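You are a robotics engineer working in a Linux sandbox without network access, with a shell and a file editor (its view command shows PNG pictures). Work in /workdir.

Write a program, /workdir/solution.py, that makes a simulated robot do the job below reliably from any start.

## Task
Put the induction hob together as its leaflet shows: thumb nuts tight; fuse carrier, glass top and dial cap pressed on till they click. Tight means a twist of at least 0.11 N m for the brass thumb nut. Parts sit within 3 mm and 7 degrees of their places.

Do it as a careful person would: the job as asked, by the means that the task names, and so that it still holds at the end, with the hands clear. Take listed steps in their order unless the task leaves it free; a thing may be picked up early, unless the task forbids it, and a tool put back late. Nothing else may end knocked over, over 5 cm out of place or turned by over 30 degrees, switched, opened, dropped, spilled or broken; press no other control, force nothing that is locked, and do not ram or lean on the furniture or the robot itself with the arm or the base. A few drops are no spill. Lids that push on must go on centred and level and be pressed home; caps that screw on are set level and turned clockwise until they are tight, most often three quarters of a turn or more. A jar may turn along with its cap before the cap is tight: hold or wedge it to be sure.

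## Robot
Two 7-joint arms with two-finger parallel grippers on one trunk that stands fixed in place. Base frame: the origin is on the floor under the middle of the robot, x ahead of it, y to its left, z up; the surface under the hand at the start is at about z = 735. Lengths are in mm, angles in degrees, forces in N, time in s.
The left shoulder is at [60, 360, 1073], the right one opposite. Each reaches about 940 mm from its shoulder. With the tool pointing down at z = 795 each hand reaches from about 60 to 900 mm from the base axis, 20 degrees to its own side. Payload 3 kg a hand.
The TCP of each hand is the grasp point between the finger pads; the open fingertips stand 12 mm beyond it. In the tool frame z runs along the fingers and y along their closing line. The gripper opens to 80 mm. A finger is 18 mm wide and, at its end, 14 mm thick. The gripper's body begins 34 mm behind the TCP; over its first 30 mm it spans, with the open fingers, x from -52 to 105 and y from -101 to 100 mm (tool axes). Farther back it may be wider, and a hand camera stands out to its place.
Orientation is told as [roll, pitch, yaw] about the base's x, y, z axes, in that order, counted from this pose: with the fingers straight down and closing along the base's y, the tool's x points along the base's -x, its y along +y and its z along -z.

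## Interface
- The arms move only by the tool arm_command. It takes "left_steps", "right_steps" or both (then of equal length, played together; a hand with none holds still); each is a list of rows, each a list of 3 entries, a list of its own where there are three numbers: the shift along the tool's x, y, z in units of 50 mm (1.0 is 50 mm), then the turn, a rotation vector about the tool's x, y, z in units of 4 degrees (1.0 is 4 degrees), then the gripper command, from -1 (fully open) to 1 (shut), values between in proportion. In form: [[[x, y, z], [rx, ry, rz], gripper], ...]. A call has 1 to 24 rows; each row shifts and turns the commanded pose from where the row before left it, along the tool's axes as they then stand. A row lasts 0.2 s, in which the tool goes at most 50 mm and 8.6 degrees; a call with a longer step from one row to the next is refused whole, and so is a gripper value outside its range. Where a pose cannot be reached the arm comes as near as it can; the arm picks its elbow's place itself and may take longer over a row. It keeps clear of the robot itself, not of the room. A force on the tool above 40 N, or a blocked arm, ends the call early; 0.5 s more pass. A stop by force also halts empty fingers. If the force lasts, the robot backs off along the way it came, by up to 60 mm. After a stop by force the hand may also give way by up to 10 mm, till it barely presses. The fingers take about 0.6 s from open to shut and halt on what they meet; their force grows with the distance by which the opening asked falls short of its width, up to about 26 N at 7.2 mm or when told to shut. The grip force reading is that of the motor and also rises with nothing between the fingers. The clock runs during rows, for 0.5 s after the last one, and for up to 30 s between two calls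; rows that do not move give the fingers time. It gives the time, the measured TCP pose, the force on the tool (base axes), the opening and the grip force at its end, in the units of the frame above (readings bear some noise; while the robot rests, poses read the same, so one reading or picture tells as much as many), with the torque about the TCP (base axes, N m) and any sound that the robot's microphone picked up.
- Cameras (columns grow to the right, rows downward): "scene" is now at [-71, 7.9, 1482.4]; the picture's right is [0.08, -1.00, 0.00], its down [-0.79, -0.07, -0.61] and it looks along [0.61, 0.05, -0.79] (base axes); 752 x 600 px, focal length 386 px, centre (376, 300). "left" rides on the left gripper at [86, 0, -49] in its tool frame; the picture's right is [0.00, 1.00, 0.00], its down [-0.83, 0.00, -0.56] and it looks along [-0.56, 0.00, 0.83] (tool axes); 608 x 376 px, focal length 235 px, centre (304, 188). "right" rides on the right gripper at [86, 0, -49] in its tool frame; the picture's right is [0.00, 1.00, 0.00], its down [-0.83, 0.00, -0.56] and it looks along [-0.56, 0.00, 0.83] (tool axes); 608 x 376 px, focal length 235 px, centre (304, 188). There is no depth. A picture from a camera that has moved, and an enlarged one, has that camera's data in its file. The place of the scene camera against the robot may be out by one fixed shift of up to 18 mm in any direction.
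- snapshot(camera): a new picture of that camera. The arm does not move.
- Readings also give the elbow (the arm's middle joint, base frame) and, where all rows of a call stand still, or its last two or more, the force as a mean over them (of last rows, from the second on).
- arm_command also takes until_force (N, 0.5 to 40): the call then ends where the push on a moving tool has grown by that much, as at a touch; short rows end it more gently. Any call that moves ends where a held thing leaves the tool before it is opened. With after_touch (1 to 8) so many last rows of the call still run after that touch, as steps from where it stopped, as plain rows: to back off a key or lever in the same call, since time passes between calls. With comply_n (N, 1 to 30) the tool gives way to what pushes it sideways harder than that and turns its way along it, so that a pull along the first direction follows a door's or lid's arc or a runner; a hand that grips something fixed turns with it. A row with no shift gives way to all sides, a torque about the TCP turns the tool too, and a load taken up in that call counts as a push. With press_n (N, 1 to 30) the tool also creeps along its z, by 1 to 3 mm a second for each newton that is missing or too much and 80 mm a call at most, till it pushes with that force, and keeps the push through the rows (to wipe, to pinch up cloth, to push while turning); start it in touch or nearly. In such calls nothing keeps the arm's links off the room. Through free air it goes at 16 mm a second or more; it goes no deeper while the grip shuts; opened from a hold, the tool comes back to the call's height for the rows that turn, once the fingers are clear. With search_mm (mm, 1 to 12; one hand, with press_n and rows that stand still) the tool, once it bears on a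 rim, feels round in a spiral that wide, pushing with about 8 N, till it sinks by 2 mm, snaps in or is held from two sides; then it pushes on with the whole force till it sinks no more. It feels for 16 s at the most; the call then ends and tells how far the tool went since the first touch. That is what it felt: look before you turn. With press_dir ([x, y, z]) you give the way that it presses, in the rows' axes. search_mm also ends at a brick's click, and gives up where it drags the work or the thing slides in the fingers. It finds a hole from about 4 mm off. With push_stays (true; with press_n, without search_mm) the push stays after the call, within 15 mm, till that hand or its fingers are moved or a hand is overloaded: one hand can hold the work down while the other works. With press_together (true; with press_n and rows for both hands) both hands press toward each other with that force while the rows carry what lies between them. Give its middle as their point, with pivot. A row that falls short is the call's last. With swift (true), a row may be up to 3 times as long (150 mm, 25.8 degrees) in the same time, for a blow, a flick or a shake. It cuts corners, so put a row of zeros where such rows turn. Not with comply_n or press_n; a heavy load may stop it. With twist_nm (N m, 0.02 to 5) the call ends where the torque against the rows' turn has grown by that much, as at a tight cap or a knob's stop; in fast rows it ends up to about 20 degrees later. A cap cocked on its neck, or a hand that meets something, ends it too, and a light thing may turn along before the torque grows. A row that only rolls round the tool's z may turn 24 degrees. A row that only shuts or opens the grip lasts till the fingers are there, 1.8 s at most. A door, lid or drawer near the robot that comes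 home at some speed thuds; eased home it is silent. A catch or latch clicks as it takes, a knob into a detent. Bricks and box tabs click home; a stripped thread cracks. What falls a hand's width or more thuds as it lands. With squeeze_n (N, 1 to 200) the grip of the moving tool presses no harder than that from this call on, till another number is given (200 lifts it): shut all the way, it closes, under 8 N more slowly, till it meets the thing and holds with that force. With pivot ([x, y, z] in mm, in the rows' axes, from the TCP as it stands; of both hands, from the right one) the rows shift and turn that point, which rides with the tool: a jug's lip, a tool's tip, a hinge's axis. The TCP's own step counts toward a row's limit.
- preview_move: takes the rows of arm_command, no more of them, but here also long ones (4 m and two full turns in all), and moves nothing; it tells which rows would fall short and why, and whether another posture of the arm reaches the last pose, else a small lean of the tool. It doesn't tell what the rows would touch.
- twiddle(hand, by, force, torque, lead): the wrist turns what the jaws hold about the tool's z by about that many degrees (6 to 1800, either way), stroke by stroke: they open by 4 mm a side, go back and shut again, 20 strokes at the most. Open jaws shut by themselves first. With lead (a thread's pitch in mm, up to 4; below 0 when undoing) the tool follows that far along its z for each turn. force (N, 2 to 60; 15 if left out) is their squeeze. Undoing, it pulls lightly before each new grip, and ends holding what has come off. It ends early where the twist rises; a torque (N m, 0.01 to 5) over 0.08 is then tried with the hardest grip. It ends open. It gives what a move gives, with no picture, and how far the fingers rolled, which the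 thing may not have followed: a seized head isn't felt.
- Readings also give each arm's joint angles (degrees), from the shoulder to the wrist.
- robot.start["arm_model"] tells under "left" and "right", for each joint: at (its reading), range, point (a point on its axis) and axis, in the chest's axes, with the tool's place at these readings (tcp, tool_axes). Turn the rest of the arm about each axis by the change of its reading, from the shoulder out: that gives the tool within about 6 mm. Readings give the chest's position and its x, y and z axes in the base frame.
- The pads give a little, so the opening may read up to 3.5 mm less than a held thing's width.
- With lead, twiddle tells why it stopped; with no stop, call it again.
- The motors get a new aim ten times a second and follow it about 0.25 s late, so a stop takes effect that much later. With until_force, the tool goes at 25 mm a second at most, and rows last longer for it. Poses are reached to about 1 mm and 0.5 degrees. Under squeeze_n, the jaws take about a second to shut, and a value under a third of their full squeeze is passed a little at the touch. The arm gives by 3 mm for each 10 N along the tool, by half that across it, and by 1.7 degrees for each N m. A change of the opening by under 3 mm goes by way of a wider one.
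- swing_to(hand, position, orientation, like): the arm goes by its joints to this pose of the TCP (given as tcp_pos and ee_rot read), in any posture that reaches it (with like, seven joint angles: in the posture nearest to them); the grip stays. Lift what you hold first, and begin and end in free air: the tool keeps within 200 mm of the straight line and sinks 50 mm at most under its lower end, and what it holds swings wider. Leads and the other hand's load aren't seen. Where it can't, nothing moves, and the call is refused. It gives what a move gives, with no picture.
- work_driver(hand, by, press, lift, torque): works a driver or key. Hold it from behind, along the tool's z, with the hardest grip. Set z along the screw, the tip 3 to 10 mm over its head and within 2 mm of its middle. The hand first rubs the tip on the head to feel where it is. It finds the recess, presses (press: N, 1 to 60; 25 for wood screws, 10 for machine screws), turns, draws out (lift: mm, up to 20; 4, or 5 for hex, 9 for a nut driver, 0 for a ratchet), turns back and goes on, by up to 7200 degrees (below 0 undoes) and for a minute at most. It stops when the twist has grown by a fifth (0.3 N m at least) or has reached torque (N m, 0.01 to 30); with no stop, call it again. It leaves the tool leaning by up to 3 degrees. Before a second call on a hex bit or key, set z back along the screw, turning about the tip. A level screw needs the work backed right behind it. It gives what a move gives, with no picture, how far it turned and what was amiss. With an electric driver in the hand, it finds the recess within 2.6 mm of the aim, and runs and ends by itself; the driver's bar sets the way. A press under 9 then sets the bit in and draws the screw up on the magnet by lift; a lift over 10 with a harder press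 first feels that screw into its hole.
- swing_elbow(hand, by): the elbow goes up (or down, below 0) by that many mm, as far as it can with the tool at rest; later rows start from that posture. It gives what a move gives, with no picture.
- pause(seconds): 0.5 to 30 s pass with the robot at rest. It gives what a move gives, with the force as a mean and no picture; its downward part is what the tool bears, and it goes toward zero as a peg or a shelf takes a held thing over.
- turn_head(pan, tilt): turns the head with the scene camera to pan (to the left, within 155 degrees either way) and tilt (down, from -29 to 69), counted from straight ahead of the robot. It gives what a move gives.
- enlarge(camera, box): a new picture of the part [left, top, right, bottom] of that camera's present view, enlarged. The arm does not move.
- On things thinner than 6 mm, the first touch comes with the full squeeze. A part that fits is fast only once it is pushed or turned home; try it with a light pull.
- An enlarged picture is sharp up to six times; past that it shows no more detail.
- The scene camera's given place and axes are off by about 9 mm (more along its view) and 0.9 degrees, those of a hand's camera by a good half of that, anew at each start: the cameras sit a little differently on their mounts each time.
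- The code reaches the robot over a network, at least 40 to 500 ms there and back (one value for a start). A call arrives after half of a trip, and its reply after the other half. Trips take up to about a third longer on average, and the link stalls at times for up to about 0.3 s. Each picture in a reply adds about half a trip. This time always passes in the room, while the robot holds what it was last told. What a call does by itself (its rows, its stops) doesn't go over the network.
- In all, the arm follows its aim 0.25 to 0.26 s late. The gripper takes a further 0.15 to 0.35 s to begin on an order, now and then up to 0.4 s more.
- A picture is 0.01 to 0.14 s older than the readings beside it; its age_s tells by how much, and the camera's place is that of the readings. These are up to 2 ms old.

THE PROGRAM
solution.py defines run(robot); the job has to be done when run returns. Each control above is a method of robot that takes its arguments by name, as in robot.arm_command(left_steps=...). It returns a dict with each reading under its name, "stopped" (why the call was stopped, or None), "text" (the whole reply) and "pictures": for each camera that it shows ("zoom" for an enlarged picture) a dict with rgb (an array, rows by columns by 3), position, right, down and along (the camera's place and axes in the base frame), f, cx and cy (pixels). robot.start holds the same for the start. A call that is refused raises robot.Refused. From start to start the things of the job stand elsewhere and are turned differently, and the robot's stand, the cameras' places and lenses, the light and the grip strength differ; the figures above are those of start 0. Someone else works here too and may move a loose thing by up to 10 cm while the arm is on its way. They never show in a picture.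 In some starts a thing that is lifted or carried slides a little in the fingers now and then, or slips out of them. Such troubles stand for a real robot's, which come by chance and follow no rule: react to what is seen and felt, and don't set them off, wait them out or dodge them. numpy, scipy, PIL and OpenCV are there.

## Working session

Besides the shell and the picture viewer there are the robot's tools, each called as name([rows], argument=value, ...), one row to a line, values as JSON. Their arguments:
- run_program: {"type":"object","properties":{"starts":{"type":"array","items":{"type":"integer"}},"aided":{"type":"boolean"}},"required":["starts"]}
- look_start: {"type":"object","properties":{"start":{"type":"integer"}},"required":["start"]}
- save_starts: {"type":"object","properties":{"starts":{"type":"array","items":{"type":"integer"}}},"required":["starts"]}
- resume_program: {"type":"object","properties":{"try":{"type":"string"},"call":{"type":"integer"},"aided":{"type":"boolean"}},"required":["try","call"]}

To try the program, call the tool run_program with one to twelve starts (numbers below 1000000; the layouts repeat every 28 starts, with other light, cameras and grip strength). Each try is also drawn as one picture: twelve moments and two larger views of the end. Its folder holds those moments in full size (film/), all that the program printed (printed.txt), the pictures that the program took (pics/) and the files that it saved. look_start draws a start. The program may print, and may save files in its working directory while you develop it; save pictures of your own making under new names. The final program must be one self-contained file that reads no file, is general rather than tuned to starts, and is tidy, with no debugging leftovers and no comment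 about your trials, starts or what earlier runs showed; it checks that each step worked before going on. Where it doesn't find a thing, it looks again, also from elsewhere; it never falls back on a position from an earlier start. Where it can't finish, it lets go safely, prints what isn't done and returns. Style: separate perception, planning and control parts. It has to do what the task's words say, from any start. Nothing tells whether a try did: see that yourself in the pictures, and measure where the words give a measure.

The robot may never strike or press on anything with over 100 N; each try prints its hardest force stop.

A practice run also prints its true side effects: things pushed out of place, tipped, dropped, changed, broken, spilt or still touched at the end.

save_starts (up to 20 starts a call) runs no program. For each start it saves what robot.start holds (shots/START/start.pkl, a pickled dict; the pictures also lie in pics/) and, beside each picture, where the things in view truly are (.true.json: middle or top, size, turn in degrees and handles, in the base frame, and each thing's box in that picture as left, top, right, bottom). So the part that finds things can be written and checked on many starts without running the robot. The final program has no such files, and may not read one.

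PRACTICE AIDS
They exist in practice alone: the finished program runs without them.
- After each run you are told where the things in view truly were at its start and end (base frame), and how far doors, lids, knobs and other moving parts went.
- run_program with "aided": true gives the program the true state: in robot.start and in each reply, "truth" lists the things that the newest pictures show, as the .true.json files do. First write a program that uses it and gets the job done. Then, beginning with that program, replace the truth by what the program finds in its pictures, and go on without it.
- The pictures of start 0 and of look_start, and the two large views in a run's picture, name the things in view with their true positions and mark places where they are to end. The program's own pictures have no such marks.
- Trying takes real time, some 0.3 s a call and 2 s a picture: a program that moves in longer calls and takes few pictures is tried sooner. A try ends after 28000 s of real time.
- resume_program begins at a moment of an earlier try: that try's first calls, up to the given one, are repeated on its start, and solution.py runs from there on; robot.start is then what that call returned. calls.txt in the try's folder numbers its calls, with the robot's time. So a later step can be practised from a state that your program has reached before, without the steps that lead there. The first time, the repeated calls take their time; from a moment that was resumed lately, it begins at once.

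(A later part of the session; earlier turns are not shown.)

```bash
cd /workdir; cat src/m_handle.py
```

```text
# ======================================================================================
# Control: taking, carrying and seating a part
# ======================================================================================

class Handler:
    """Moves things with one hand. Each method begins from whatever state an earlier try has left."""

    def __init__(self, crew, finder):
        self.crew, self.scene, self.finder = crew, crew.scene, finder

    def holder(self, body):
        return next((hand for hand in self.crew.hands if hand.load is body), None)

    def fetch(self, body, goals, lean=90):
        """Gets a thing into a hand that can set it down at one of the goals, if need be by way of a free place."""
        crew, holds = self.crew, holds_of(self.crew.reaches, body.kind, lean)
        for _ in range(8):
            hand = self.holder(body)
            carry = hand and hand.grip.lean < lean + 8 and plan_carry([(hand.reach, hand.grip)], None, goals, crew.relief())
            if carry:
                return hand, carry.goal
            if not hand and fallen(body.kind, body.pose):
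                self.set_upright(body)
                continue
            if not hand:
                self.make_room(body)
            if hand or not self.take(body, lambda: plan_carry(holds, body.pose, goals, crew.relief(body))):
                next_holds = onward(holds, goals, crew.relief(body))
                if not next_holds:
                    break
                self.put_aside(body, next_holds)
        raise NoWay(f"no grip on the {body.kind} leads to its place")

    def put_aside(self, body, next_holds=None, later=None):
        """Sets a thing down at a free place from where one of the next holds can take it; later is the relief to go by."""
        crew, hand, kind = self.crew, self.holder(body), body.kind
        next_holds = holds_of(crew.reaches, kind, 10)[:40] if next_holds is None else next_holds

        def plan(holds, then, attitude=np.eye(3)):
            relief = crew.relief(body)
            return plan_staging(kind, holds, None if hand else body.pose, relief, later or relief, then, attitude)

        def plan_from_hand():
            holds, lying = [(hand.reach, hand.grip)], attitude_of(unit(nearest_up(kind, body.pose)))
            return (plan(holds, next_holds) or plan(holds, holds) or plan(holds, holds, lying)
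                    or plan(holds, holds, TOOL_DOWN @ hand.hold[:3, :3]))

        def plan_from_rest():
            holds, easy = holds_of(crew.reaches, kind), holds_of(crew.reaches, kind, 19)[:40]
            carry = plan(holds, next_holds) or plan(holds, easy)
            if carry is None and body.pose[2, 3] > self.scene.table.z + 25:
                return plan(holds_with(crew.reaches, turning_grips(kind, (0, 0, 1), (0, 0, 1))), easy)
            return carry

        carry = plan_from_hand() if hand else self.take(body, plan_from_rest)
        if carry is None:
            raise NoWay(f"there is no free place for the {kind}")
        self.set_down(self.holder(body), carry.goal)

    def make_room(self, body):
        """Moves the loose parts that keep the hands from a thing out of the way, or else shoves the thing itself."""
        crew, scene = self.crew, self.scene

        def free(gone, pose=body.pose):
            if fallen(body.kind, pose):
                return plan_righting(crew.reaches, Body(body.kind, pose), crew.relief(body, *gone)) is not None
            return can_take(holds_of(crew.reaches, body.kind), pose, crew.relief(body, *gone))

        near = [other for other in scene.loose() if other is not body and distance(other.pose, body.pose) < 330]
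        if free([]):
            return
        if not free(near):
            self.shove(body, functools.partial(free, []))
            return
        for other in sorted(near, key=lambda item: -distance(item.pose, body.pose)):
            fewer = [item for item in near if item is not other]
            near = fewer if free(fewer) else near
        for other in near:
            self.put_aside(other, later=Relief(scene.table, [*scene.bodies, Body("base", body.pose)]))

    def shove(self, body, wanted):
        """Slides a thing to a wanted pose with shut fingers, if there is a way to do so."""
        crew = self.crew
        found = plan_shove(crew.reaches, body, crew.relief(), crew.relief(body), wanted)
        if found is None:
            return
        hand, (_, start, shift) = crew.use(found[0]), found
        hand.asked = 0.0
        hand.travel(raised(start, 60), crew.relief())
        self.finder.confirm(body, hand.pictures(body.cloud))
        hand.move(raised(start, np.ptp(body.cloud[:, 2]) + 6))
        if hand.feel(start, 3, 5) and distance(hand.tool, start) > 2.5:
            hand.fail(start, f"met something beside the {body.kind}")
        hand.feel(shifted(start, shift), 5, 10)
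        hand.move(shifted(hand.tool, -6 * unit(shift)), step=6)
        self.scene.move(body, shifted(body.pose, (hand.tool - start)[:3, 3] * (1, 1, 0)))
        hand.rise(60, 10)
        hand.jaws(60)
        self.finder.confirm(body, hand.pictures(body.cloud, 25))

    def set_upright(self, body):
        """Turns a part that has fallen over nearer to upright."""
        if SYMMETRY.get(body.kind) == 0 and body.pose[2, 2] < -0.95:
            reach = min(self.crew.reaches, key=lambda arm: arm.span(body.centre))
            body.pose = body.pose @ flat_pose(0, 0, 0, yaw_of(body.pose) - bearing(body.centre - reach.shoulder))
        self.make_room(body)
        carry = self.take(body, lambda: plan_righting(self.crew.reaches, body, self.crew.relief(body)))
        if carry is None:
            raise Trouble(f"the {body.kind} has fallen over and can't be set upright")
        self.set_down(self.holder(body), carry.goal)

    def take(self, body, plan):
        """Looks at a thing from just above, grips it and lifts it a little.

        Plan gives the carry for its present pose. That carry is the result; None if there is none.
        """
        crew = self.crew
        for _ in range(4):
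            carry = plan()
            if carry is None:
                return None
            hand, planned = crew.use(carry.reach), body.pose
            hand.asked = taking(carry.reach, carry.grip, planned, crew.relief(body))[1]
            hand.travel(raised(planned @ carry.grip.entry, 70), crew.relief())
            self.finder.confirm(body, hand.pictures(body.cloud))
            taken = taking(carry.reach, carry.grip, body.pose, crew.relief(body))
            if taken and distance(planned, body.pose) < 15 and angle_between(planned, body.pose) < 12:
                self.grasp(hand, body, carry.grip, taken[1])
                return carry
        raise Trouble(f"the {body.kind} can't be gripped")

    def grasp(self, hand, body, grip, opening):
        goal = body.pose @ grip.entry
        clear = max(8.0, body.cloud[:, 2].max() - apply(goal, (0, 0, 12))[2] + 3)
        way = unit(UP - goal[2, 1] * goal[:3, 1])
        hand.asked = opening
        hand.move(shifted(goal, (clear + 6) * way))
        hand.move(shifted(goal, clear * way))
        met = hand.feel(goal, 3, 6) or (distance(hand.tool, goal) > 1.2 and hand.feel(goal, 3, 6))
        if met and distance(hand.tool, goal) > 2.5:
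            hand.fail(goal, f"met something beside the {body.kind}")
        hand.jaws(0)
        if not hand.spans(grip.handle.width):
            hand.jaws(opening)
            raise Lost(body)
        off_centre = pose_of(apply(inverse(hand.tool), goal[:3, 3]) * (1, 0, 1))
        hand.load, hand.grip, hand.hold = body, grip, off_centre @ inverse(grip.tool)
        self.scene.parents.pop(body, None)
        hand.move(raised(hand.tool, 14), step=4)
        self.see_load(hand)

    def see_load(self, hand, pictures=None):
        """Finds how the load sits in the fingers, where it may have slid."""
        body, scene = hand.load, self.scene
        pictures = pictures or hand.pictures(apply(hand.tool @ hand.hold, body.shape.hull), 3)
        tool = pictures[0].screens[0].pose
        scene.move(body, tool @ hand.hold)
        firm, loose = (Belief(spread, tool[:3, :3]) for spread in ((1, 0.5, 1, 0.4, 1, 1), (2, 0.5, 2, 1, 3, 1)))
        borne, pose = scene.trial(body, body.pose, pictures, firm, (2, 1, 0.5, 0.3))
        best = borne
        for slide in slides():
            if best > min(0.93, body.borne - 0.05):
                break
            other = scene.trial(body, tool @ slide @ hand.hold, pictures, loose, (2.5, 1, 0.5, 0.3))
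            score = other[0] - 0.03 - 0.005 * angle_between(other[1], body.pose)
            if score > best:
                best, (borne, pose) = score, other
        hand.sees_load = borne > 0.42
        if not hand.sees_load:
            return
        scene.move(body, pose)
        hand.hold, body.borne = inverse(tool) @ pose, max(borne, 0.7)
        if distance(inverse(hand.hold), hand.grip.tool) > 3 or angle_between(inverse(hand.hold), hand.grip.tool) > 6:
            hand.grip = Grip(inverse(hand.hold), hand.grip.handle)

    def bring(self, hand, pose):
        body = hand.load
        hand.travel(pose @ inverse(hand.hold), self.crew.relief(), apply(hand.hold, body.shape.cloud[::5]), body.kind == "base")

    def let_go(self, hand, height=60):
        body, grip = hand.load, hand.grip
        self.scene.move(body, hand.tool @ hand.hold)
        hand.load = None
        hand.jaws(grip.opening(2.5, False))
        hand.rise(22, 6)
        hand.rise(height - 22)

    def set_down(self, hand, goal):
        """Carries the load to a flat place."""
        body = hand.load
        self.bring(hand, raised(goal, 24))
        self.see_load(hand)
        tool = goal @ inverse(hand.hold)
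        hand.descend(raised(tool, 4 if hand.sees_load else 14), 1.0)
        hand.feel(raised(tool, -6), 1, 5 if body.kind == "base" else 3)
        self.let_go(hand)
        self.scene.settle(body, apply(goal, body.shape.hull)[:, 2].min())
        self.finder.confirm(body, hand.pictures(body.cloud))

    def seat(self, body, seat):
        """Carries a part over its seat, lines it up by sight and lowers it; gives the hand, which still holds it."""
        scene, parent = self.scene, self.scene.first(seat.parent)
        hand, goal = self.fetch(body, seat.poses(parent.pose), seat.lean)
        self.bring(hand, raised(goal, seat.entry + 22))
        for height in (22, 7):
            hand.descend(raised(goal, seat.entry + height) @ inverse(hand.hold), 2.0)
            goal = self.line_up(hand, seat, goal)
        for miss in misses():
            hand.descend(shifted(goal, miss + (seat.entry + 1.5) * UP) @ inverse(hand.hold))
            if self.lower(hand, seat, goal):
                scene.parents[body] = parent
                return hand
            hand.rise(seat.entry + 7 - hand.height_over(goal), 4)
            goal = self.line_up(hand, seat, goal)
        hand.rise(25, 10)
        self.put_aside(body)
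        raise Trouble(f"the {body.kind} does not go into its seat")

    def line_up(self, hand, seat, goal):
        """Sees the load and its seat in the same pictures, and gives the pose that it is to have."""
        body, grip = hand.load, hand.grip
        pictures = hand.pictures(np.vstack([apply(pose, body.shape.hull) for pose in (hand.tool @ hand.hold, goal)]), 12)
        self.see_load(hand, pictures)
        self.see_parent(seat, pictures)
        goal = seat.nearest(self.scene.first(seat.parent).pose, body.pose)
        if hand.grip is not grip and not setting(hand.reach, hand.grip, [goal], self.crew.relief()):
            raise Trouble(f"the {body.kind} has slid in the fingers")
        return goal

    def see_parent(self, seat, pictures):
        parent = self.scene.first(seat.parent)
        carrier = parent if parent.kind == "glass" else self.scene.first("base")
        self.finder.follow(carrier, pictures)
        if parent is not carrier and not self.scene.refit(parent, pictures, SEATED, (1.5, 0.7, 0.4)):
            raise Lost(parent)

    def lower(self, hand, seat, goal):
        """Lowers the load into its seat, and feels for the way in if it meets the rim; whether it has gone in."""
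        body, link = hand.load, self.crew.link
        for low, step, force in ((seat.entry - 3.5, 0.8, 4), (2.5, 2, 6), (-3, 1, 5)):
            if hand.height_over(goal) > low and hand.feel(raised(hand.tool, low - hand.height_over(goal)), step, force):
                break
        if hand.height_over(goal) > seat.entry - 2.5 and not link.clicked():
            hand.push(8, search_mm=3)
            if not link.clicked():
                goal = self.line_up(hand, seat, goal)
                height, aside = hand.height_over(goal), np.linalg.norm((goal - body.pose)[:2, 3])
                if height > seat.entry - 2 or (hand.sees_load and aside > (3.5 if height < 2.5 else 1.8)):
                    return False
        if seat.fastening == "click" and not link.clicked():
            hand.push(22)
        elif not seat.fastening and hand.height_over(goal) > hand.grip.handle.short + 1.5:
            hand.push(8)
        return True

    def come_to_nut(self, body, seat, grip):
        """Shuts a hand on a nut that is already on its stud; gives that hand."""
        crew, parent = self.crew, self.scene.first(seat.parent)
        carry = plan_carry(holds_of(crew.reaches, body.kind, 0), None, seat.poses(parent.pose), crew.relief(body))
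        if carry is None:
            raise NoWay(f"the {body.kind} can't be reached on its stud")
        hand = crew.use(carry.reach)
        hand.asked = grip.opening(4)
        hand.travel(raised(carry.goal @ grip.tool, 30), crew.relief())
        self.see_parent(seat, hand.pictures(body.cloud, 12))
        home = raised(seat.nearest(parent.pose, carry.goal) @ grip.tool, grip.handle.short)
        hand.move(raised(home, 16))
        hand.feel(home, 3, 6)
        hand.jaws(0)
        if not hand.spans(grip.handle.width):
            hand.jaws(grip.opening(4))
            raise Lost(body)
        return hand

    def tighten(self, body, seat, hand=None):
        """Screws a nut that sits on its stud down till it is tight; gives the hand that did it."""
        crew, parent, grip = self.crew, self.scene.first(seat.parent), grips_of(body.kind)[0]
        hand = hand or self.come_to_nut(body, seat, grip)
        home = raised(seat.nearest(parent.pose, hand.tool @ inverse(grip.tool)) @ grip.tool, grip.handle.short)
        over, hand.load = raised(home, hand.tool[2, 3] - home[2, 3]), None
        if distance(hand.tool, over) > 1.2 or angle_between(hand.tool, over) > 2 or distance(over, home) > 6:
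            hand.jaws(grip.opening(4))
            hand.move(over, step=4)
            hand.descend(home)
        hand.asked, tight = grip.opening(4), False
        for spell in range(5):
            stop = crew.link.call("twiddle", hand=hand.side, by=900, force=30, torque=1.3 * TIGHT, lead=0.25)["stopped"] or ""
            hand.move(raised(hand.tool, home[2, 3] - hand.tool[2, 3]), step=4)
            tight = bool(stop or spell > 1) and self.resists(hand, grip)
            if tight or "nothing" in stop:
                break
        hand.rise(22, 6)
        hand.rise(23)
        self.scene.move(body, seat.nearest(parent.pose, body.pose))
        if not tight:
            raise Trouble(f"the {body.kind} does not come tight")
        return hand

    @staticmethod
    def resists(hand, grip):
        """Takes the nut that stands between the open fingers and turns it slowly; whether that needs the twist asked for."""
        hand.play([hand.row(rotvec=np.radians((0, 0, -12)))] * 2)
        hand.jaws(0)
        held = hand.spans(grip.handle.width)
        stopped = hand.play([hand.row(rotvec=np.radians((0, 0, 2.5)))] * 12, twist_nm=1.1 * TIGHT)["stopped"]
        hand.jaws(grip.opening(4))
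        return held and bool(stopped)

    def error(self, body, seat, hand=None):
        """How far a part is from its seat, in mm and degrees, as that hand sees it or else as it looks from elsewhere."""
        scene, parent = self.scene, self.scene.first(seat.parent)
        released = inverse(parent.pose) @ body.pose
        scene.move(body, seat.nearest(parent.pose, body.pose))
        views = (self.crew.view(body.centre, 130 + body.shape.radius, facing=facing) for facing in (0, 90, -90))
        for viewer in filter(None, itertools.chain([hand], views)):
            pictures = viewer.pictures(body.cloud, 12)
            self.see_parent(seat, pictures)
            starts = [parent.pose @ released, raised(body.pose, seat.entry)]
            if scene.refit(body, pictures, Belief((0.7, 0.7, 4, 3, 3, 3)), least=0.5, starts=starts):
                right = seat.nearest(parent.pose, body.pose)
                return distance(right, body.pose), angle_between(right, body.pose)
        raise Lost(body)

    def press(self, body, force, hand=None):
        """Presses on the middle of a thing's handle with shut fingers; gives the hand that did it."""
        crew = self.crew
        found = plan_press(crew.reaches, body, crew.relief(), hand and hand.tool)
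        if found is None:
            raise Trouble(f"the {body.kind} can't be pressed")
        hand, tool = crew.use(found[0]), found[1]
        hand.asked = 0.0
        hand.travel(raised(tool, 30), crew.relief())
        hand.move(raised(tool, 6))
        if hand.feel(raised(tool, -8), 1, 4):
            hand.push(force)
        hand.rise(45)
        hand.jaws(60)
        return hand
```

```bash
cd /workdir; cat src/k_hand.py dev/harness.py dev/t6.py dev/t10.py; cat dev/st.py tmp/cases.py tmp/turns.py
```

```text
# ======================================================================================
# Control: one hand's moves, grips and pictures
# ======================================================================================

class Trouble(Exception):
    """A step did not go as planned."""


class NoWay(Trouble):
    """No move could be planned."""


class Lost(Trouble):
    """A thing is not where it was thought to be; it is to be looked for near a pose."""

    def __init__(self, body, near=None):
        super().__init__(f"the {body.kind} is not where it was")
        self.body, self.near = body, apply(body.pose if near is None else near, body.shape.centre)


class Link:
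    """Passes calls to the robot, and keeps its newest readings and the sounds that it heard."""

    def __init__(self, robot):
        self.robot, self.readings, self.sounds = robot, robot.start, []

    def call(self, name, **arguments):
        try:
            reply = getattr(self.robot, name)(**arguments)
        except self.robot.Refused as refusal:
            raise Trouble(f"{name} was refused: {refusal}") from refusal
        if "left_tcp_pos" in reply:
            self.readings = reply
        self.sounds += [line for line in reply["text"].splitlines() if line.startswith("heard")]
        return reply

    def clicked(self):
        return any("click" in sound or "snap" in sound for sound in self.sounds)


def fell_short(reply):
    return "out of reach" in reply["text"]


def halted(reply):
    return bool(reply["stopped"]) or "leant on" in reply["text"]


class Hand:
    def __init__(self, link, side):
        self.link, self.side = link, side
        start = link.robot.start
        self.reach = Reach(side, start["arm_model"][side], start["chest position"])
        self.mount, self.biases = Mount(), []  # how far the tool's reading lies from where each picture puts the tool
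        self.asked = 80.0
        self.load = self.grip = self.hold = None  # the body held, the grip on it, and its pose in the tool's frame
        self.sees_load = False

    def reading(self, name):
        return np.array(self.link.readings[f"{self.side}_{name}"], float)

    @property
    def tool(self):
        rotation = Rotation.from_euler("xyz", self.reading("ee_rot"), degrees=True).as_matrix()
        return pose_of(self.reading("tcp_pos"), rotation @ TOOL_DOWN)

    @property
    def wound(self):
        """Whether the upper arm has twisted round into a posture from which little can be reached."""
        return abs(self.reading("joint angles")[2]) > 90

    @property
    def opening(self):
        return float(self.reading("gripper_width"))

    def height_over(self, goal):
        """How far the load is above a pose."""
        return (self.tool @ self.hold - goal)[2, 3]

    def spans(self, width):
        """Whether the shut fingers have something of that width between them."""
        return max(0.6, width - 4.5) < self.opening < width + 3

    def row(self, shift=(0, 0, 0), rotvec=(0, 0, 0)):
        return [[float(v) / 50 for v in shift], [float(np.degrees(v)) / 4 for v in rotvec], 1 - self.asked / 40]

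    def rows(self, path, step=48.0, count=1):
        """Rows that lead from the present pose through the path; count is the least number for each leg."""
        rows, last = [], self.tool
        for goal in path:
            pieces = max(distance(last, goal) / step, angle_between(last, goal) / min(8.4, step / 2))
            pieces, start = max(count, int(np.ceil(pieces))), last
            for share in np.arange(1, pieces + 1) / pieces:
                pose = blend(start, goal, share)
                change = inverse(last) @ pose
                rows.append(self.row(change[:3, 3], to_rotvec(change[:3, :3])))
                last = pose
        return rows

    def play(self, rows, **options):
        """Plays the rows, up to the first call that ends early, and gives the last reply."""
        for first in range(0, len(rows), 24):
            reply = self.link.call("arm_command", **{f"{self.side}_steps": rows[first:first + 24]}, **options)
            self.check_load()
            if halted(reply) or fell_short(reply):
                break
        return reply

    def check_load(self):
        if self.load and (self.opening < max(0.6, self.grip.handle.width / 4) or self.reading("grasp_force") < 2):
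            body, self.load = self.load, None
            raise Lost(body, self.tool @ self.hold)

    def fail(self, goal, why):
        """Gives a goal up; it is not planned for again, unless an empty arm only has to be unwound."""
        if self.load or not self.wound:
            self.reach.barred.append(goal)
        raise Trouble(f"the {self.side} hand {why}")

    def move(self, *path, step=48.0):
        """Moves through free air."""
        reply = self.play(self.rows(path, step))
        if halted(reply) or (fell_short(reply) and distance(self.tool, path[-1]) > 2):
            self.fail(path[-1], "does not get to its goal")

    def feel(self, goal, step, force):
        """Moves till it meets that force; whether it did."""
        reply = self.play(self.rows([goal], step), until_force=force)
        if "leant on" in reply["text"] or (fell_short(reply) and distance(self.tool, goal) > 2):
            self.fail(goal, "does not get to its goal")
        return bool(reply["stopped"])

    def push(self, force, **options):
        """Presses straight down with that force."""
        down = self.tool[:3, :3].T @ -UP
        return self.play([self.row()] * 6, press_n=force, press_dir=down.tolist(), **options)

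    def jaws(self, opening, **options):
        self.asked = float(np.clip(opening, 0, 80))
        self.play([self.row()], **options)

    def descend(self, goal, fine=0.3):
        """Comes down on the goal in steps, each of which corrects the last, and ends in line with it."""
        for height in (9, 3, 1.2, 0.5, 0):
            aim = raised(goal, height)
            if self.tool[2, 3] > aim[2, 3] or height == 0:
                here = raised(self.tool, aim[2, 3] - self.tool[2, 3])
                self.move(blend(here, aim, 0.7 if distance(here, aim) < 1 else 1.0), step=20)
                if height < 2 and np.linalg.norm((self.tool - goal)[:2, 3]) < fine and angle_between(self.tool, goal) < fine:
                    return

    def rise(self, height, step=48.0):
        """Goes straight up, as far as the arm can."""
        self.play(self.rows([raised(self.tool, height)], step))

    def travel(self, goal, relief, points=None, level=False):
        """Goes to the goal over everything in between; points are those of the load, in the tool's frame."""
        own = [hand_points(round(opening))[::2] for opening in (self.opening, self.asked)]
        points = np.vstack(own if points is None else [*own, points])
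        route = plan_route(self.reach, self.tool, self.reading("joint angles"), goal, points, relief, level)
        if route is None or (level and not route[2]):
            self.fail(goal, "finds no way to its goal")
        path, posture, smooth = route
        step, over = 30.0 if self.load else 48.0, path[max(0, len(path) - 2)]
        if halted(self.play(self.rows(path[:-1] or path if smooth else path[:1], step))):
            self.fail(goal, "was stopped on its way")
        if distance(self.tool, over) > 12 or angle_between(self.tool, over) > 4:
            self.reach.barred.append(goal)
            if level:
                raise Trouble(f"the {self.side} arm can't keep its load level")
            self.swing(over, posture, relief)
            self.reach.barred.pop()
        if distance(self.tool, goal) > 4 or angle_between(self.tool, goal) > 2:
            self.move(goal, step=step)

    def swing(self, goal, posture, relief):
        """Goes by the joints, high above the table, where rows can't follow."""
        high = relief.table.z + 370
        over = raised(goal, max(0.0, high - goal[2, 3]))
        self.rise(max(0.0, high - self.tool[2, 3]))
        angles = Rotation.from_matrix(over[:3, :3] @ TOOL_DOWN).as_euler("xyz", degrees=True)
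        self.link.call("swing_to", hand=self.side, position=over[:3, 3].tolist(), orientation=angles.tolist(),
                       like=(self.reach.solve(over) or posture).joints.tolist())
        self.check_load()

    def picture(self, data):
        picture, back = Picture(data, self.mount), inverse(CAMERA_IN_TOOL)
        self.biases.append((self.tool - picture.stated @ back)[:3, 3])
        picture.stated = shifted(picture.stated, np.median(self.biases, axis=0))
        picture.screens = [Body("hand", picture.stated @ back, hand_shape(round(self.opening)))]
        return picture

    def snapshot(self):
        return self.picture(self.link.call("snapshot", camera=self.side)["pictures"][self.side])

    def enlarge(self, whole, points, most=5.0):
        """An enlarged picture of the part of the whole view that holds the points."""
        size = np.array(whole.rgb.shape[1::-1])
        pixels = np.clip(whole.project(points), 0, size)
        extent = np.ceil(size * np.clip(((np.ptp(pixels, axis=0) + 4) / size).max(), 1 / most, 1))
        corner = np.clip(np.round((pixels.min(0) + pixels.max(0) - extent) / 2), 0, size - extent)
        box_ = [int(v) for v in (*corner, *(corner + extent))]
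        return self.picture(self.link.call("enlarge", camera=self.side, box=box_)["pictures"]["zoom"])

    def pictures(self, points, margin=8.0):
        """The whole view and, if the points take up little of it, an enlarged picture of them."""
        whole = self.snapshot()
        points = np.vstack([points + margin * heading(angle) for angle in range(0, 360, 90)])
        extent = np.ptp(np.clip(whole.project(points), 0, whole.rgb.shape[1::-1]), axis=0)
        small = 0 < (extent / whole.rgb.shape[1::-1]).max() < 0.7
        return [whole, self.enlarge(whole, points)] if small else [whole]

import json, time, traceback
NAMES={'hob base':'base','hob fan rotor':'rotor','hob fan bracket':'bracket','air guide':'guide','hob main board':'main board','hob heat sink':'sink','mains inlet':'inlet','vent grille':'grille','hob coil':'coil','green key board':'key board','display module':'display','red fuse carrier':'fuse','brass thumb nut':'nut','hob glass top':'glass','hob dial cap':'cap','heat sensor':'sensor','hob parts rack':'rack','glass rest':'rest'}
def lines(o): return [l[:230] for l in o['text'].split('\n') if not l.startswith(('left_','right_','clock','chest','head','left joints','right joints','stopped','picture')) and l.strip()]
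def show(pose): return ' '.join(f'{v:.1f}' for v in np.r_[pose[:3,3],Rotation.from_matrix(pose[:3,:3]).as_euler('xyz',degrees=True)])
class DEV: seen={}; rec=None; n=0; truth=[]; clock=0; log=None; t0=time.process_time(); trials=[]; crew=None; job=None
def log(*a):
    DEV.log=DEV.log or open('log.txt','w'); print(f'[{DEV.n} {DEV.clock:.0f}s]',*a,file=DEV.log,flush=True)
def record(name,k,o):
    DEV.rec=DEV.rec or open('replies.jsonl','w')
    r={a:b for a,b in o.items() if a not in('pictures','truth')}; r['pictures']={c:{a:b for a,b in p.items() if a!='rgb'} for c,p in o.get('pictures',{}).items()}; r['n']=DEV.n
    print(json.dumps([name,k,r],default=lambda v:np.asarray(v).tolist()),file=DEV.rec,flush=True)
_recognise=recognise
def recognise(wanted,*a,**k):
    r=_recognise(wanted,*a,**k); log('  recognise',wanted[0] if len(wanted)==1 else '',len(a[0]),'views:',', '.join(f'{b.kind} {m:.2f} @{b.centre[0]:.0f},{b.centre[1]:.0f}' for b,m in r.items())); return r
_call=Link.call
def _logged(self,name,**k):
    DEV.n+=1
    if DEV.clock>getattr(DEV,"cap",3000): raise RuntimeError('TIME CAP')
    try: o=_call(self,name,**k)
    except Trouble as t: log('  refused',t); raise
    DEV.clock=o.get('clock',DEV.clock)
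    if o.get('truth'):
        DEV.truth=o['truth']
        for t in o['truth']: DEV.seen[(t['name'],tuple(t['centre']))]=t
    record(name,k,o)
    if name not in('snapshot','enlarge'):
        opts={a:b for a,b in k.items() if 'steps' not in a and a not in('like','orientation','position','hand')}; L=[l for l in lines(o) if 'ran' not in l[:5]]
        sides=[s for s in('left','right') if s+'_steps' in k or k.get('hand')==s]; st=o['stopped'] or ''
        if 'changed by as much' in st: st='TOUCH'
        if opts or L or st or name!='arm_command' or len(sides)>1: log('  .',name[:5],*opts.items(),*[f"{s[0]} z {o[s+'_tcp_pos'][2]} F {o[s+'_force']} w {o[s+'_gripper_width']}" for s in sides],st[:230],*L,*([f"T {o[sides[0]+'_wrist_torque'][2]}"] if name=='twiddle' or 'twist_nm' in k else []))
    return o
Link.call=_logged
def overlay(pic,body,others):
    im=((pic.rgb[...,::-1]/255.)**.7*255).astype('uint8'); m=EdgeMatch(body,pic,others,1.0)
    if len(m.pixels):
        for q,o in zip(m.pixels,m.misses(.7)[1]>.14): cv2.circle(im,(int(q[0]*16),int(q[1]*16)),10,(255,255,0) if o else (255,0,255),-1,cv2.LINE_AA,4)
    return im
_trial=Scene.trial
def _logtrial(self,body,pose,pictures,*a,**k):
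    r=_trial(self,body,pose,pictures,*a,**k); DEV.trials.append((r,pictures)); return r
Scene.trial=_logtrial
def _fitlog(tag,scene,body,pose,extra):
    if not DEV.trials: return
    pictures=DEV.trials[0][1]; ims=[overlay(p,Body(body.kind,pose),[b for b in scene.bodies if b is not body]) for p in pictures[-2:]]
    cv2.imwrite(f'f{DEV.n:04d}_{body.kind[:5].replace(" ","")}.jpg',np.hstack([cv2.resize(i,(608,376)) for i in ims]),[1,80])
    T=[r[0] for r,_ in DEV.trials]; log('  '+tag,body.kind,'/'.join(f'{v:.2f}' for v in T) if len(T)<5 else f'{T[0]:.2f}/{T[1]:.2f}/..{len(T)}../{max(T):.2f}',extra); DEV.trials=[]
_refit=Scene.refit
def _logrefit(self,body,pictures,*a,**k):
    before=body.pose; DEV.trials=[]; ok=_refit(self,body,pictures,*a,**k); pose=body.pose if ok else max(DEV.trials,key=lambda t:t[0][0])[0][1]
    _fitlog('fit' if ok else 'FIT-FAIL',self,body,pose,'d '+show(inverse(before)@pose)); return ok
Scene.refit=_logrefit
_see=Handler.see_load
def _logsee(self,hand,*a):
    before=hand.hold; DEV.trials=[]; body=hand.load
    try: return _see(self,hand,*a)
    finally: _fitlog('held',self.scene,body,body.pose,'d '+show(pose_of((hand.hold-before)[:3,3],hand.hold[:3,:3]@before[:3,:3].T))+f' w {hand.opening}')
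Handler.see_load=_logsee
def traced(cls,name,before=None,after=None):
    f=getattr(cls,name); static=isinstance(cls.__dict__[name],staticmethod)
    def g(*a,**k):
        if before: log(name,before(*a))
        r=f(*a,**k)
        if after: log(name,'->',after(r,*a))
        return r
    setattr(cls,name,staticmethod(g) if static else g)
traced(Handler,'grasp',lambda s,h,b,g,o:f'{b.kind} {h.side} lean {g.lean} skew {g.skew} handle {g.handle.width} open {o:.0f} {truth_vs(b)}')
traced(Handler,'set_down',lambda s,h,g:f'{h.load.kind} {show(g)}')
traced(Handler,'lower',None,lambda r,s,h,seat,goal:f'{r} {h.height_over(goal):.1f} of {seat.entry} xy {np.round((h.tool@h.hold-goal)[:2,3],1)}')
traced(Handler,'resists',None,lambda r,h,g:f'{r} z {h.tool[2,3]:.1f}')
traced(Handler,'set_upright',lambda s,b:f'{b.kind} {show(b.pose)}')
traced(Pair,'take',lambda s,b,g:f'PAIR {b.kind} {show(b.pose)} to {show(g)}')
traced(Handler,'error',None,lambda r,s,b,seat,*h:f'{b.kind} {r[0]:.1f} mm {r[1]:.1f} deg {truth_vs(b)}')
traced(Handler,'press',lambda s,b,f,*a:f'{b.kind} {f}')
traced(Finder,'find_again',lambda s,b,n:f'{b.kind} {n.round()}',lambda r,s,b,n:f'{show(b.pose)} {truth_vs(b)}')
_init=Trouble.__init__
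def _loginit(self,*a):
    _init(self,*a); log('TROUBLE',*a,'@',' '.join(f'{f.name}:{f.lineno}' for f in traceback.extract_stack()[-7:-1] if f.name not in('g','__init__')))
Trouble.__init__=_loginit
def truth_vs(body):
    T=[t for t in DEV.truth if NAMES.get(t['name'])==body.kind]
    if not T: return ''
    t=min(T,key=lambda t:np.linalg.norm(np.subtract(t['centre'],body.centre))); return f"vs truth {np.round(body.centre-t['centre'],1)} yaw {wrap(yaw_of(body.pose)-t['yaw'],SYMMETRY.get(body.kind,360) or 1):.1f} tilt {t['tilt']}"
def save_state(crew,name,job=None):
    sc=crew.scene; json.dump(dict(n=DEV.n,table=[sc.table.pose.tolist(),sc.table.half.tolist()],bodies=[(b.kind,b.pose.tolist(),sc.bodies.index(sc.parents[b]) if b in sc.parents else None) for b in sc.bodies],truth=list(DEV.seen.values()),
      parts=[(LEAFLET.index(s),sc.bodies.index(b)) for s,b in job.parts.items()] if job else [],start={k:crew.link.robot.start[k] for k in('arm_model','chest position')},
      hands=[(h.mount.offset.tolist(),np.median(h.biases,axis=0).tolist(),h.asked,h.mount.table) for h in crew.hands]),open(f's_{name}.json','w'),default=lambda v:np.asarray(v).tolist()); log('STATE',name)
def load_state(robot,path):
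    d=json.load(open(path)); crew=Crew.__new__(Crew); robot.start.update(d['start']) if 'arm_model' not in robot.start else None
    crew.link=Link(robot); crew.hands=[Hand(crew.link,s) for s in('left','right')]; crew.reaches=[h.reach for h in crew.hands]; crew._relief=None,None
    crew.scene=sc=Scene(Table(*map(np.array,d['table']))); sc.bodies=[Body(k,np.array(p)) for k,p,_ in d['bodies']]
    sc.parents={b:sc.bodies[r[2]] for b,r in zip(sc.bodies,d['bodies']) if r[2] is not None}; crew.surveyed=True; DEV.n=d['n']
    for h,(m,b,a,t) in zip(crew.hands,d['hands']): h.mount.offset,h.biases,h.asked,h.mount.table=np.array(m),[np.array(b)]*30,a,None if t is None else np.array(t,np.float32)
    job=Job(crew); job.parts={LEAFLET[s]:sc.bodies[b] for s,b in d['parts']}; return crew,job

traced(Job,'shift_glass',lambda s,x:f'{x}')
traced(Job,'clear_away',lambda s,b:f'{b.kind} {apply(inverse(s.rest.pose),b.centre).round()}')
traced(Job,'clear_round_glass',None,lambda r,s:(save_state(s.crew,'clear',s),s.scene.missing())[1])
traced(Job,'raise_base',None,lambda r,s:save_state(s.crew,'base',s))
traced(Job,'lower_base',None,lambda r,s:save_state(s.crew,'stand',s))
traced(Job,'close',None,lambda r,s,seat:save_state(s.crew,'glass',s))
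traced(Job,'mount',None,lambda r,s,seat:save_state(s.crew,f'{LEAFLET.index(seat):02d}{seat.kind[:4]}',s))
def run(robot):
    crew=Crew(robot); record('start',{},robot.start)
    try:
        Survey(crew).run(); sc=crew.scene; save_state(crew,'survey')
        log('missing',sc.missing(),'table',sc.table.z,sc.first('base').pose[2,3],[show(h.mount.offset) for h in crew.hands],'cpu',time.process_time()-DEV.t0)
        job=Job(crew); job.TRIES=5; skip=set(); und=job.undone; job.undone=lambda:[s for s in und() if s not in skip]
        while True:
            try: job.run(); break
            except Trouble:
                step=job.next_step(); log('GIVE UP',step[0].__name__,step[1:] and step[1].kind); job.back_off(); job.empty_hands()
                if step[0]==job.mount: skip.add(step[1])
                elif step[0]==job.clear_round_glass and job.shifts: job.shifts=[]
                else: break
        for h in crew.hands: crew.park(h)
        log('END undone',[s.kind for s in und()])
    except Exception: log(traceback.format_exc()[-900:])
    log('cpu',time.process_time()-DEV.t0)

import random
DEV.drop=None; DEV.dropped=set(); DEV.cap=6000; DEV.inseat=False; DEV.shoved=0
RND=random.Random()
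_bring=Handler.bring
def _dropbring(self,hand,pose):
    body=hand.load
    if DEV.inseat is body and body not in DEV.dropped and pose[2,3]>self.scene.table.z+60:
        DEV.dropped.add(body)
        if RND.random()<0.65: DEV.drop=[RND.choice([7,7,8,8,9,10,11,12,13,15,17,18]),hand]
    try: return _bring(self,hand,pose)
    finally: DEV.drop=None
Handler.bring=_dropbring
_seat=Handler.seat
def _dropseat(self,body,seat):
    DEV.inseat=body
    if body not in DEV.dropped and not self.holder(body) and body.pose[2,3]<self.scene.table.z+2 and DEV.shoved<2 and RND.random()<0.2:
        DEV.shoved+=1; p0=body.pose
        self.shove(body,lambda p: distance(p,p0)>25 and can_take(holds_of(self.crew.reaches,body.kind,10),p,self.crew.relief(body)))
    try: return _seat(self,body,seat)
    finally: DEV.inseat=False
Handler.seat=_dropseat
_play=Hand.play
def _dropplay(self,rows,**o):
    if DEV.drop and DEV.drop[1] is self and self.load and rows:
        n=min(DEV.drop[0],len(rows)) if len(rows)>5 else DEV.drop[0]
        if n<=len(rows):
            DEV.drop=None; rows=[list(r) for r in rows[:n]]
            for r in rows[max(0,n-3):]: r[2]=1-min(80,self.opening+9)/40
            rows+=[[[0,0,0],[0,0,0],rows[-1][2]]]*2
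            self.link.call("arm_command",**{f"{self.side}_steps":rows}); log('DROP',self.load.kind,n,show(self.tool))
            self.link.call("arm_command",**{f"{self.side}_steps":[self.row()]}); self.check_load(); log('NOT DROPPED'); raise Trouble('test')
        DEV.drop[0]-=len(rows)
    return _play(self,rows,**o)
Hand.play=_dropplay
traced(Handler,'shove',lambda s,b,w:f'{b.kind} {show(b.pose)}',lambda r,s,b,w:f'{show(b.pose)} {truth_vs(b)}')
_give=log
_run6=run
_jrun=Job.run
def _jobrun(self):
    try: _jrun(self)
    except Trouble:
        DEV.gave=getattr(DEV,'gave',0)+1; save_state(self.crew,f'give{DEV.gave}',self); raise
Job.run=_jobrun
_fa=Finder.find_again
def _fa2(self,body,near):
    r=_fa(self,body,near); save_state(self.crew,f'found{DEV.n}'); return r
Finder.find_again=_fa2
exec(open('/workdir/dev/core.py').read())
def state(run,name):
    d=json.load(open(f'/workdir/runs/{run}/s_{name}.json')); sc=Scene(Table(*map(np.array,d['table']))); sc.bodies=[Body(k,np.array(p)) for k,p,_ in d['bodies']]
    sc.parents={b:sc.bodies[r[2]] for b,r in zip(sc.bodies,d['bodies']) if r[2] is not None}
    return sc,[Reach(s,d['start']['arm_model'][s],d['start']['chest position']) for s in('left','right')]
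def mapof(sc,body,half=170):
    rel=Relief(sc.table,sc.without(body)); g=np.stack(np.meshgrid(np.arange(half,-half,-1.),np.arange(half,-half,-1.),[0.],indexing='ij'),-1)[:,:,0]+body.centre
    h=rel.height(g,0)-sc.table.z; im=cv2.applyColorMap(np.uint8(np.clip(h*2+25*(h>0),0,255)),cv2.COLORMAP_VIRIDIS); im[sc.table.inset(g)<0]//=3
    for p in body.cloud[::2]: cv2.circle(im,(int(half-(p[1]-body.centre[1])),int(half-(p[0]-body.centre[0]))),0,(255,255,255) if p[2]>body.centre[2] else (0,0,255))
    return im
exec(open('/workdir/dev/st.py').read())
CASES=[(117,'found338','guide'),(117,'found481','main board'),(119,'found1098','cap'),(122,'found533','main board'),(126,'found820','main board'),(128,'found929','sensor'),(128,'found1229','key board'),(120,'found655','rotor'),(119,'found981','key board'),(117,'found435','bracket')]
if __name__=='__main__':
    ims=[]
    for s,n,k in CASES[:8]:
        sc,R=state(f'030_start{s}',n); im=mapof(sc,sc.first(k),150); cv2.putText(im,f'{s} {k}',(4,16),0,.5,(0,255,255),1); ims.append(im)
    cv2.imwrite('/workdir/tmp/o.png',grid(ims,4))
exec(open('/workdir/dev/core.py').read())
for kind in sys.argv[1:] or sorted({s.kind for s in LEAFLET}-{'glass'}):
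    t=time.time(); out=[]
    for up in resting_ups(kind):
        if up[2]>.75: continue
        g=next((g for g in (1,2,3) if turnings(kind,up,g)),0)
        out.append(f"{tuple(round(float(v),1) for v in up)}:{g}"+(f"/{len(turnings(kind,up,g))}" if g else '')+('' if turning_grips(kind,up,up) else '!'))
    print(kind,f'{time.time()-t:.0f}s',*[o.replace(' ','').replace('0.0','0').replace('-0,','0,').replace('1.0','1') for o in out])
```

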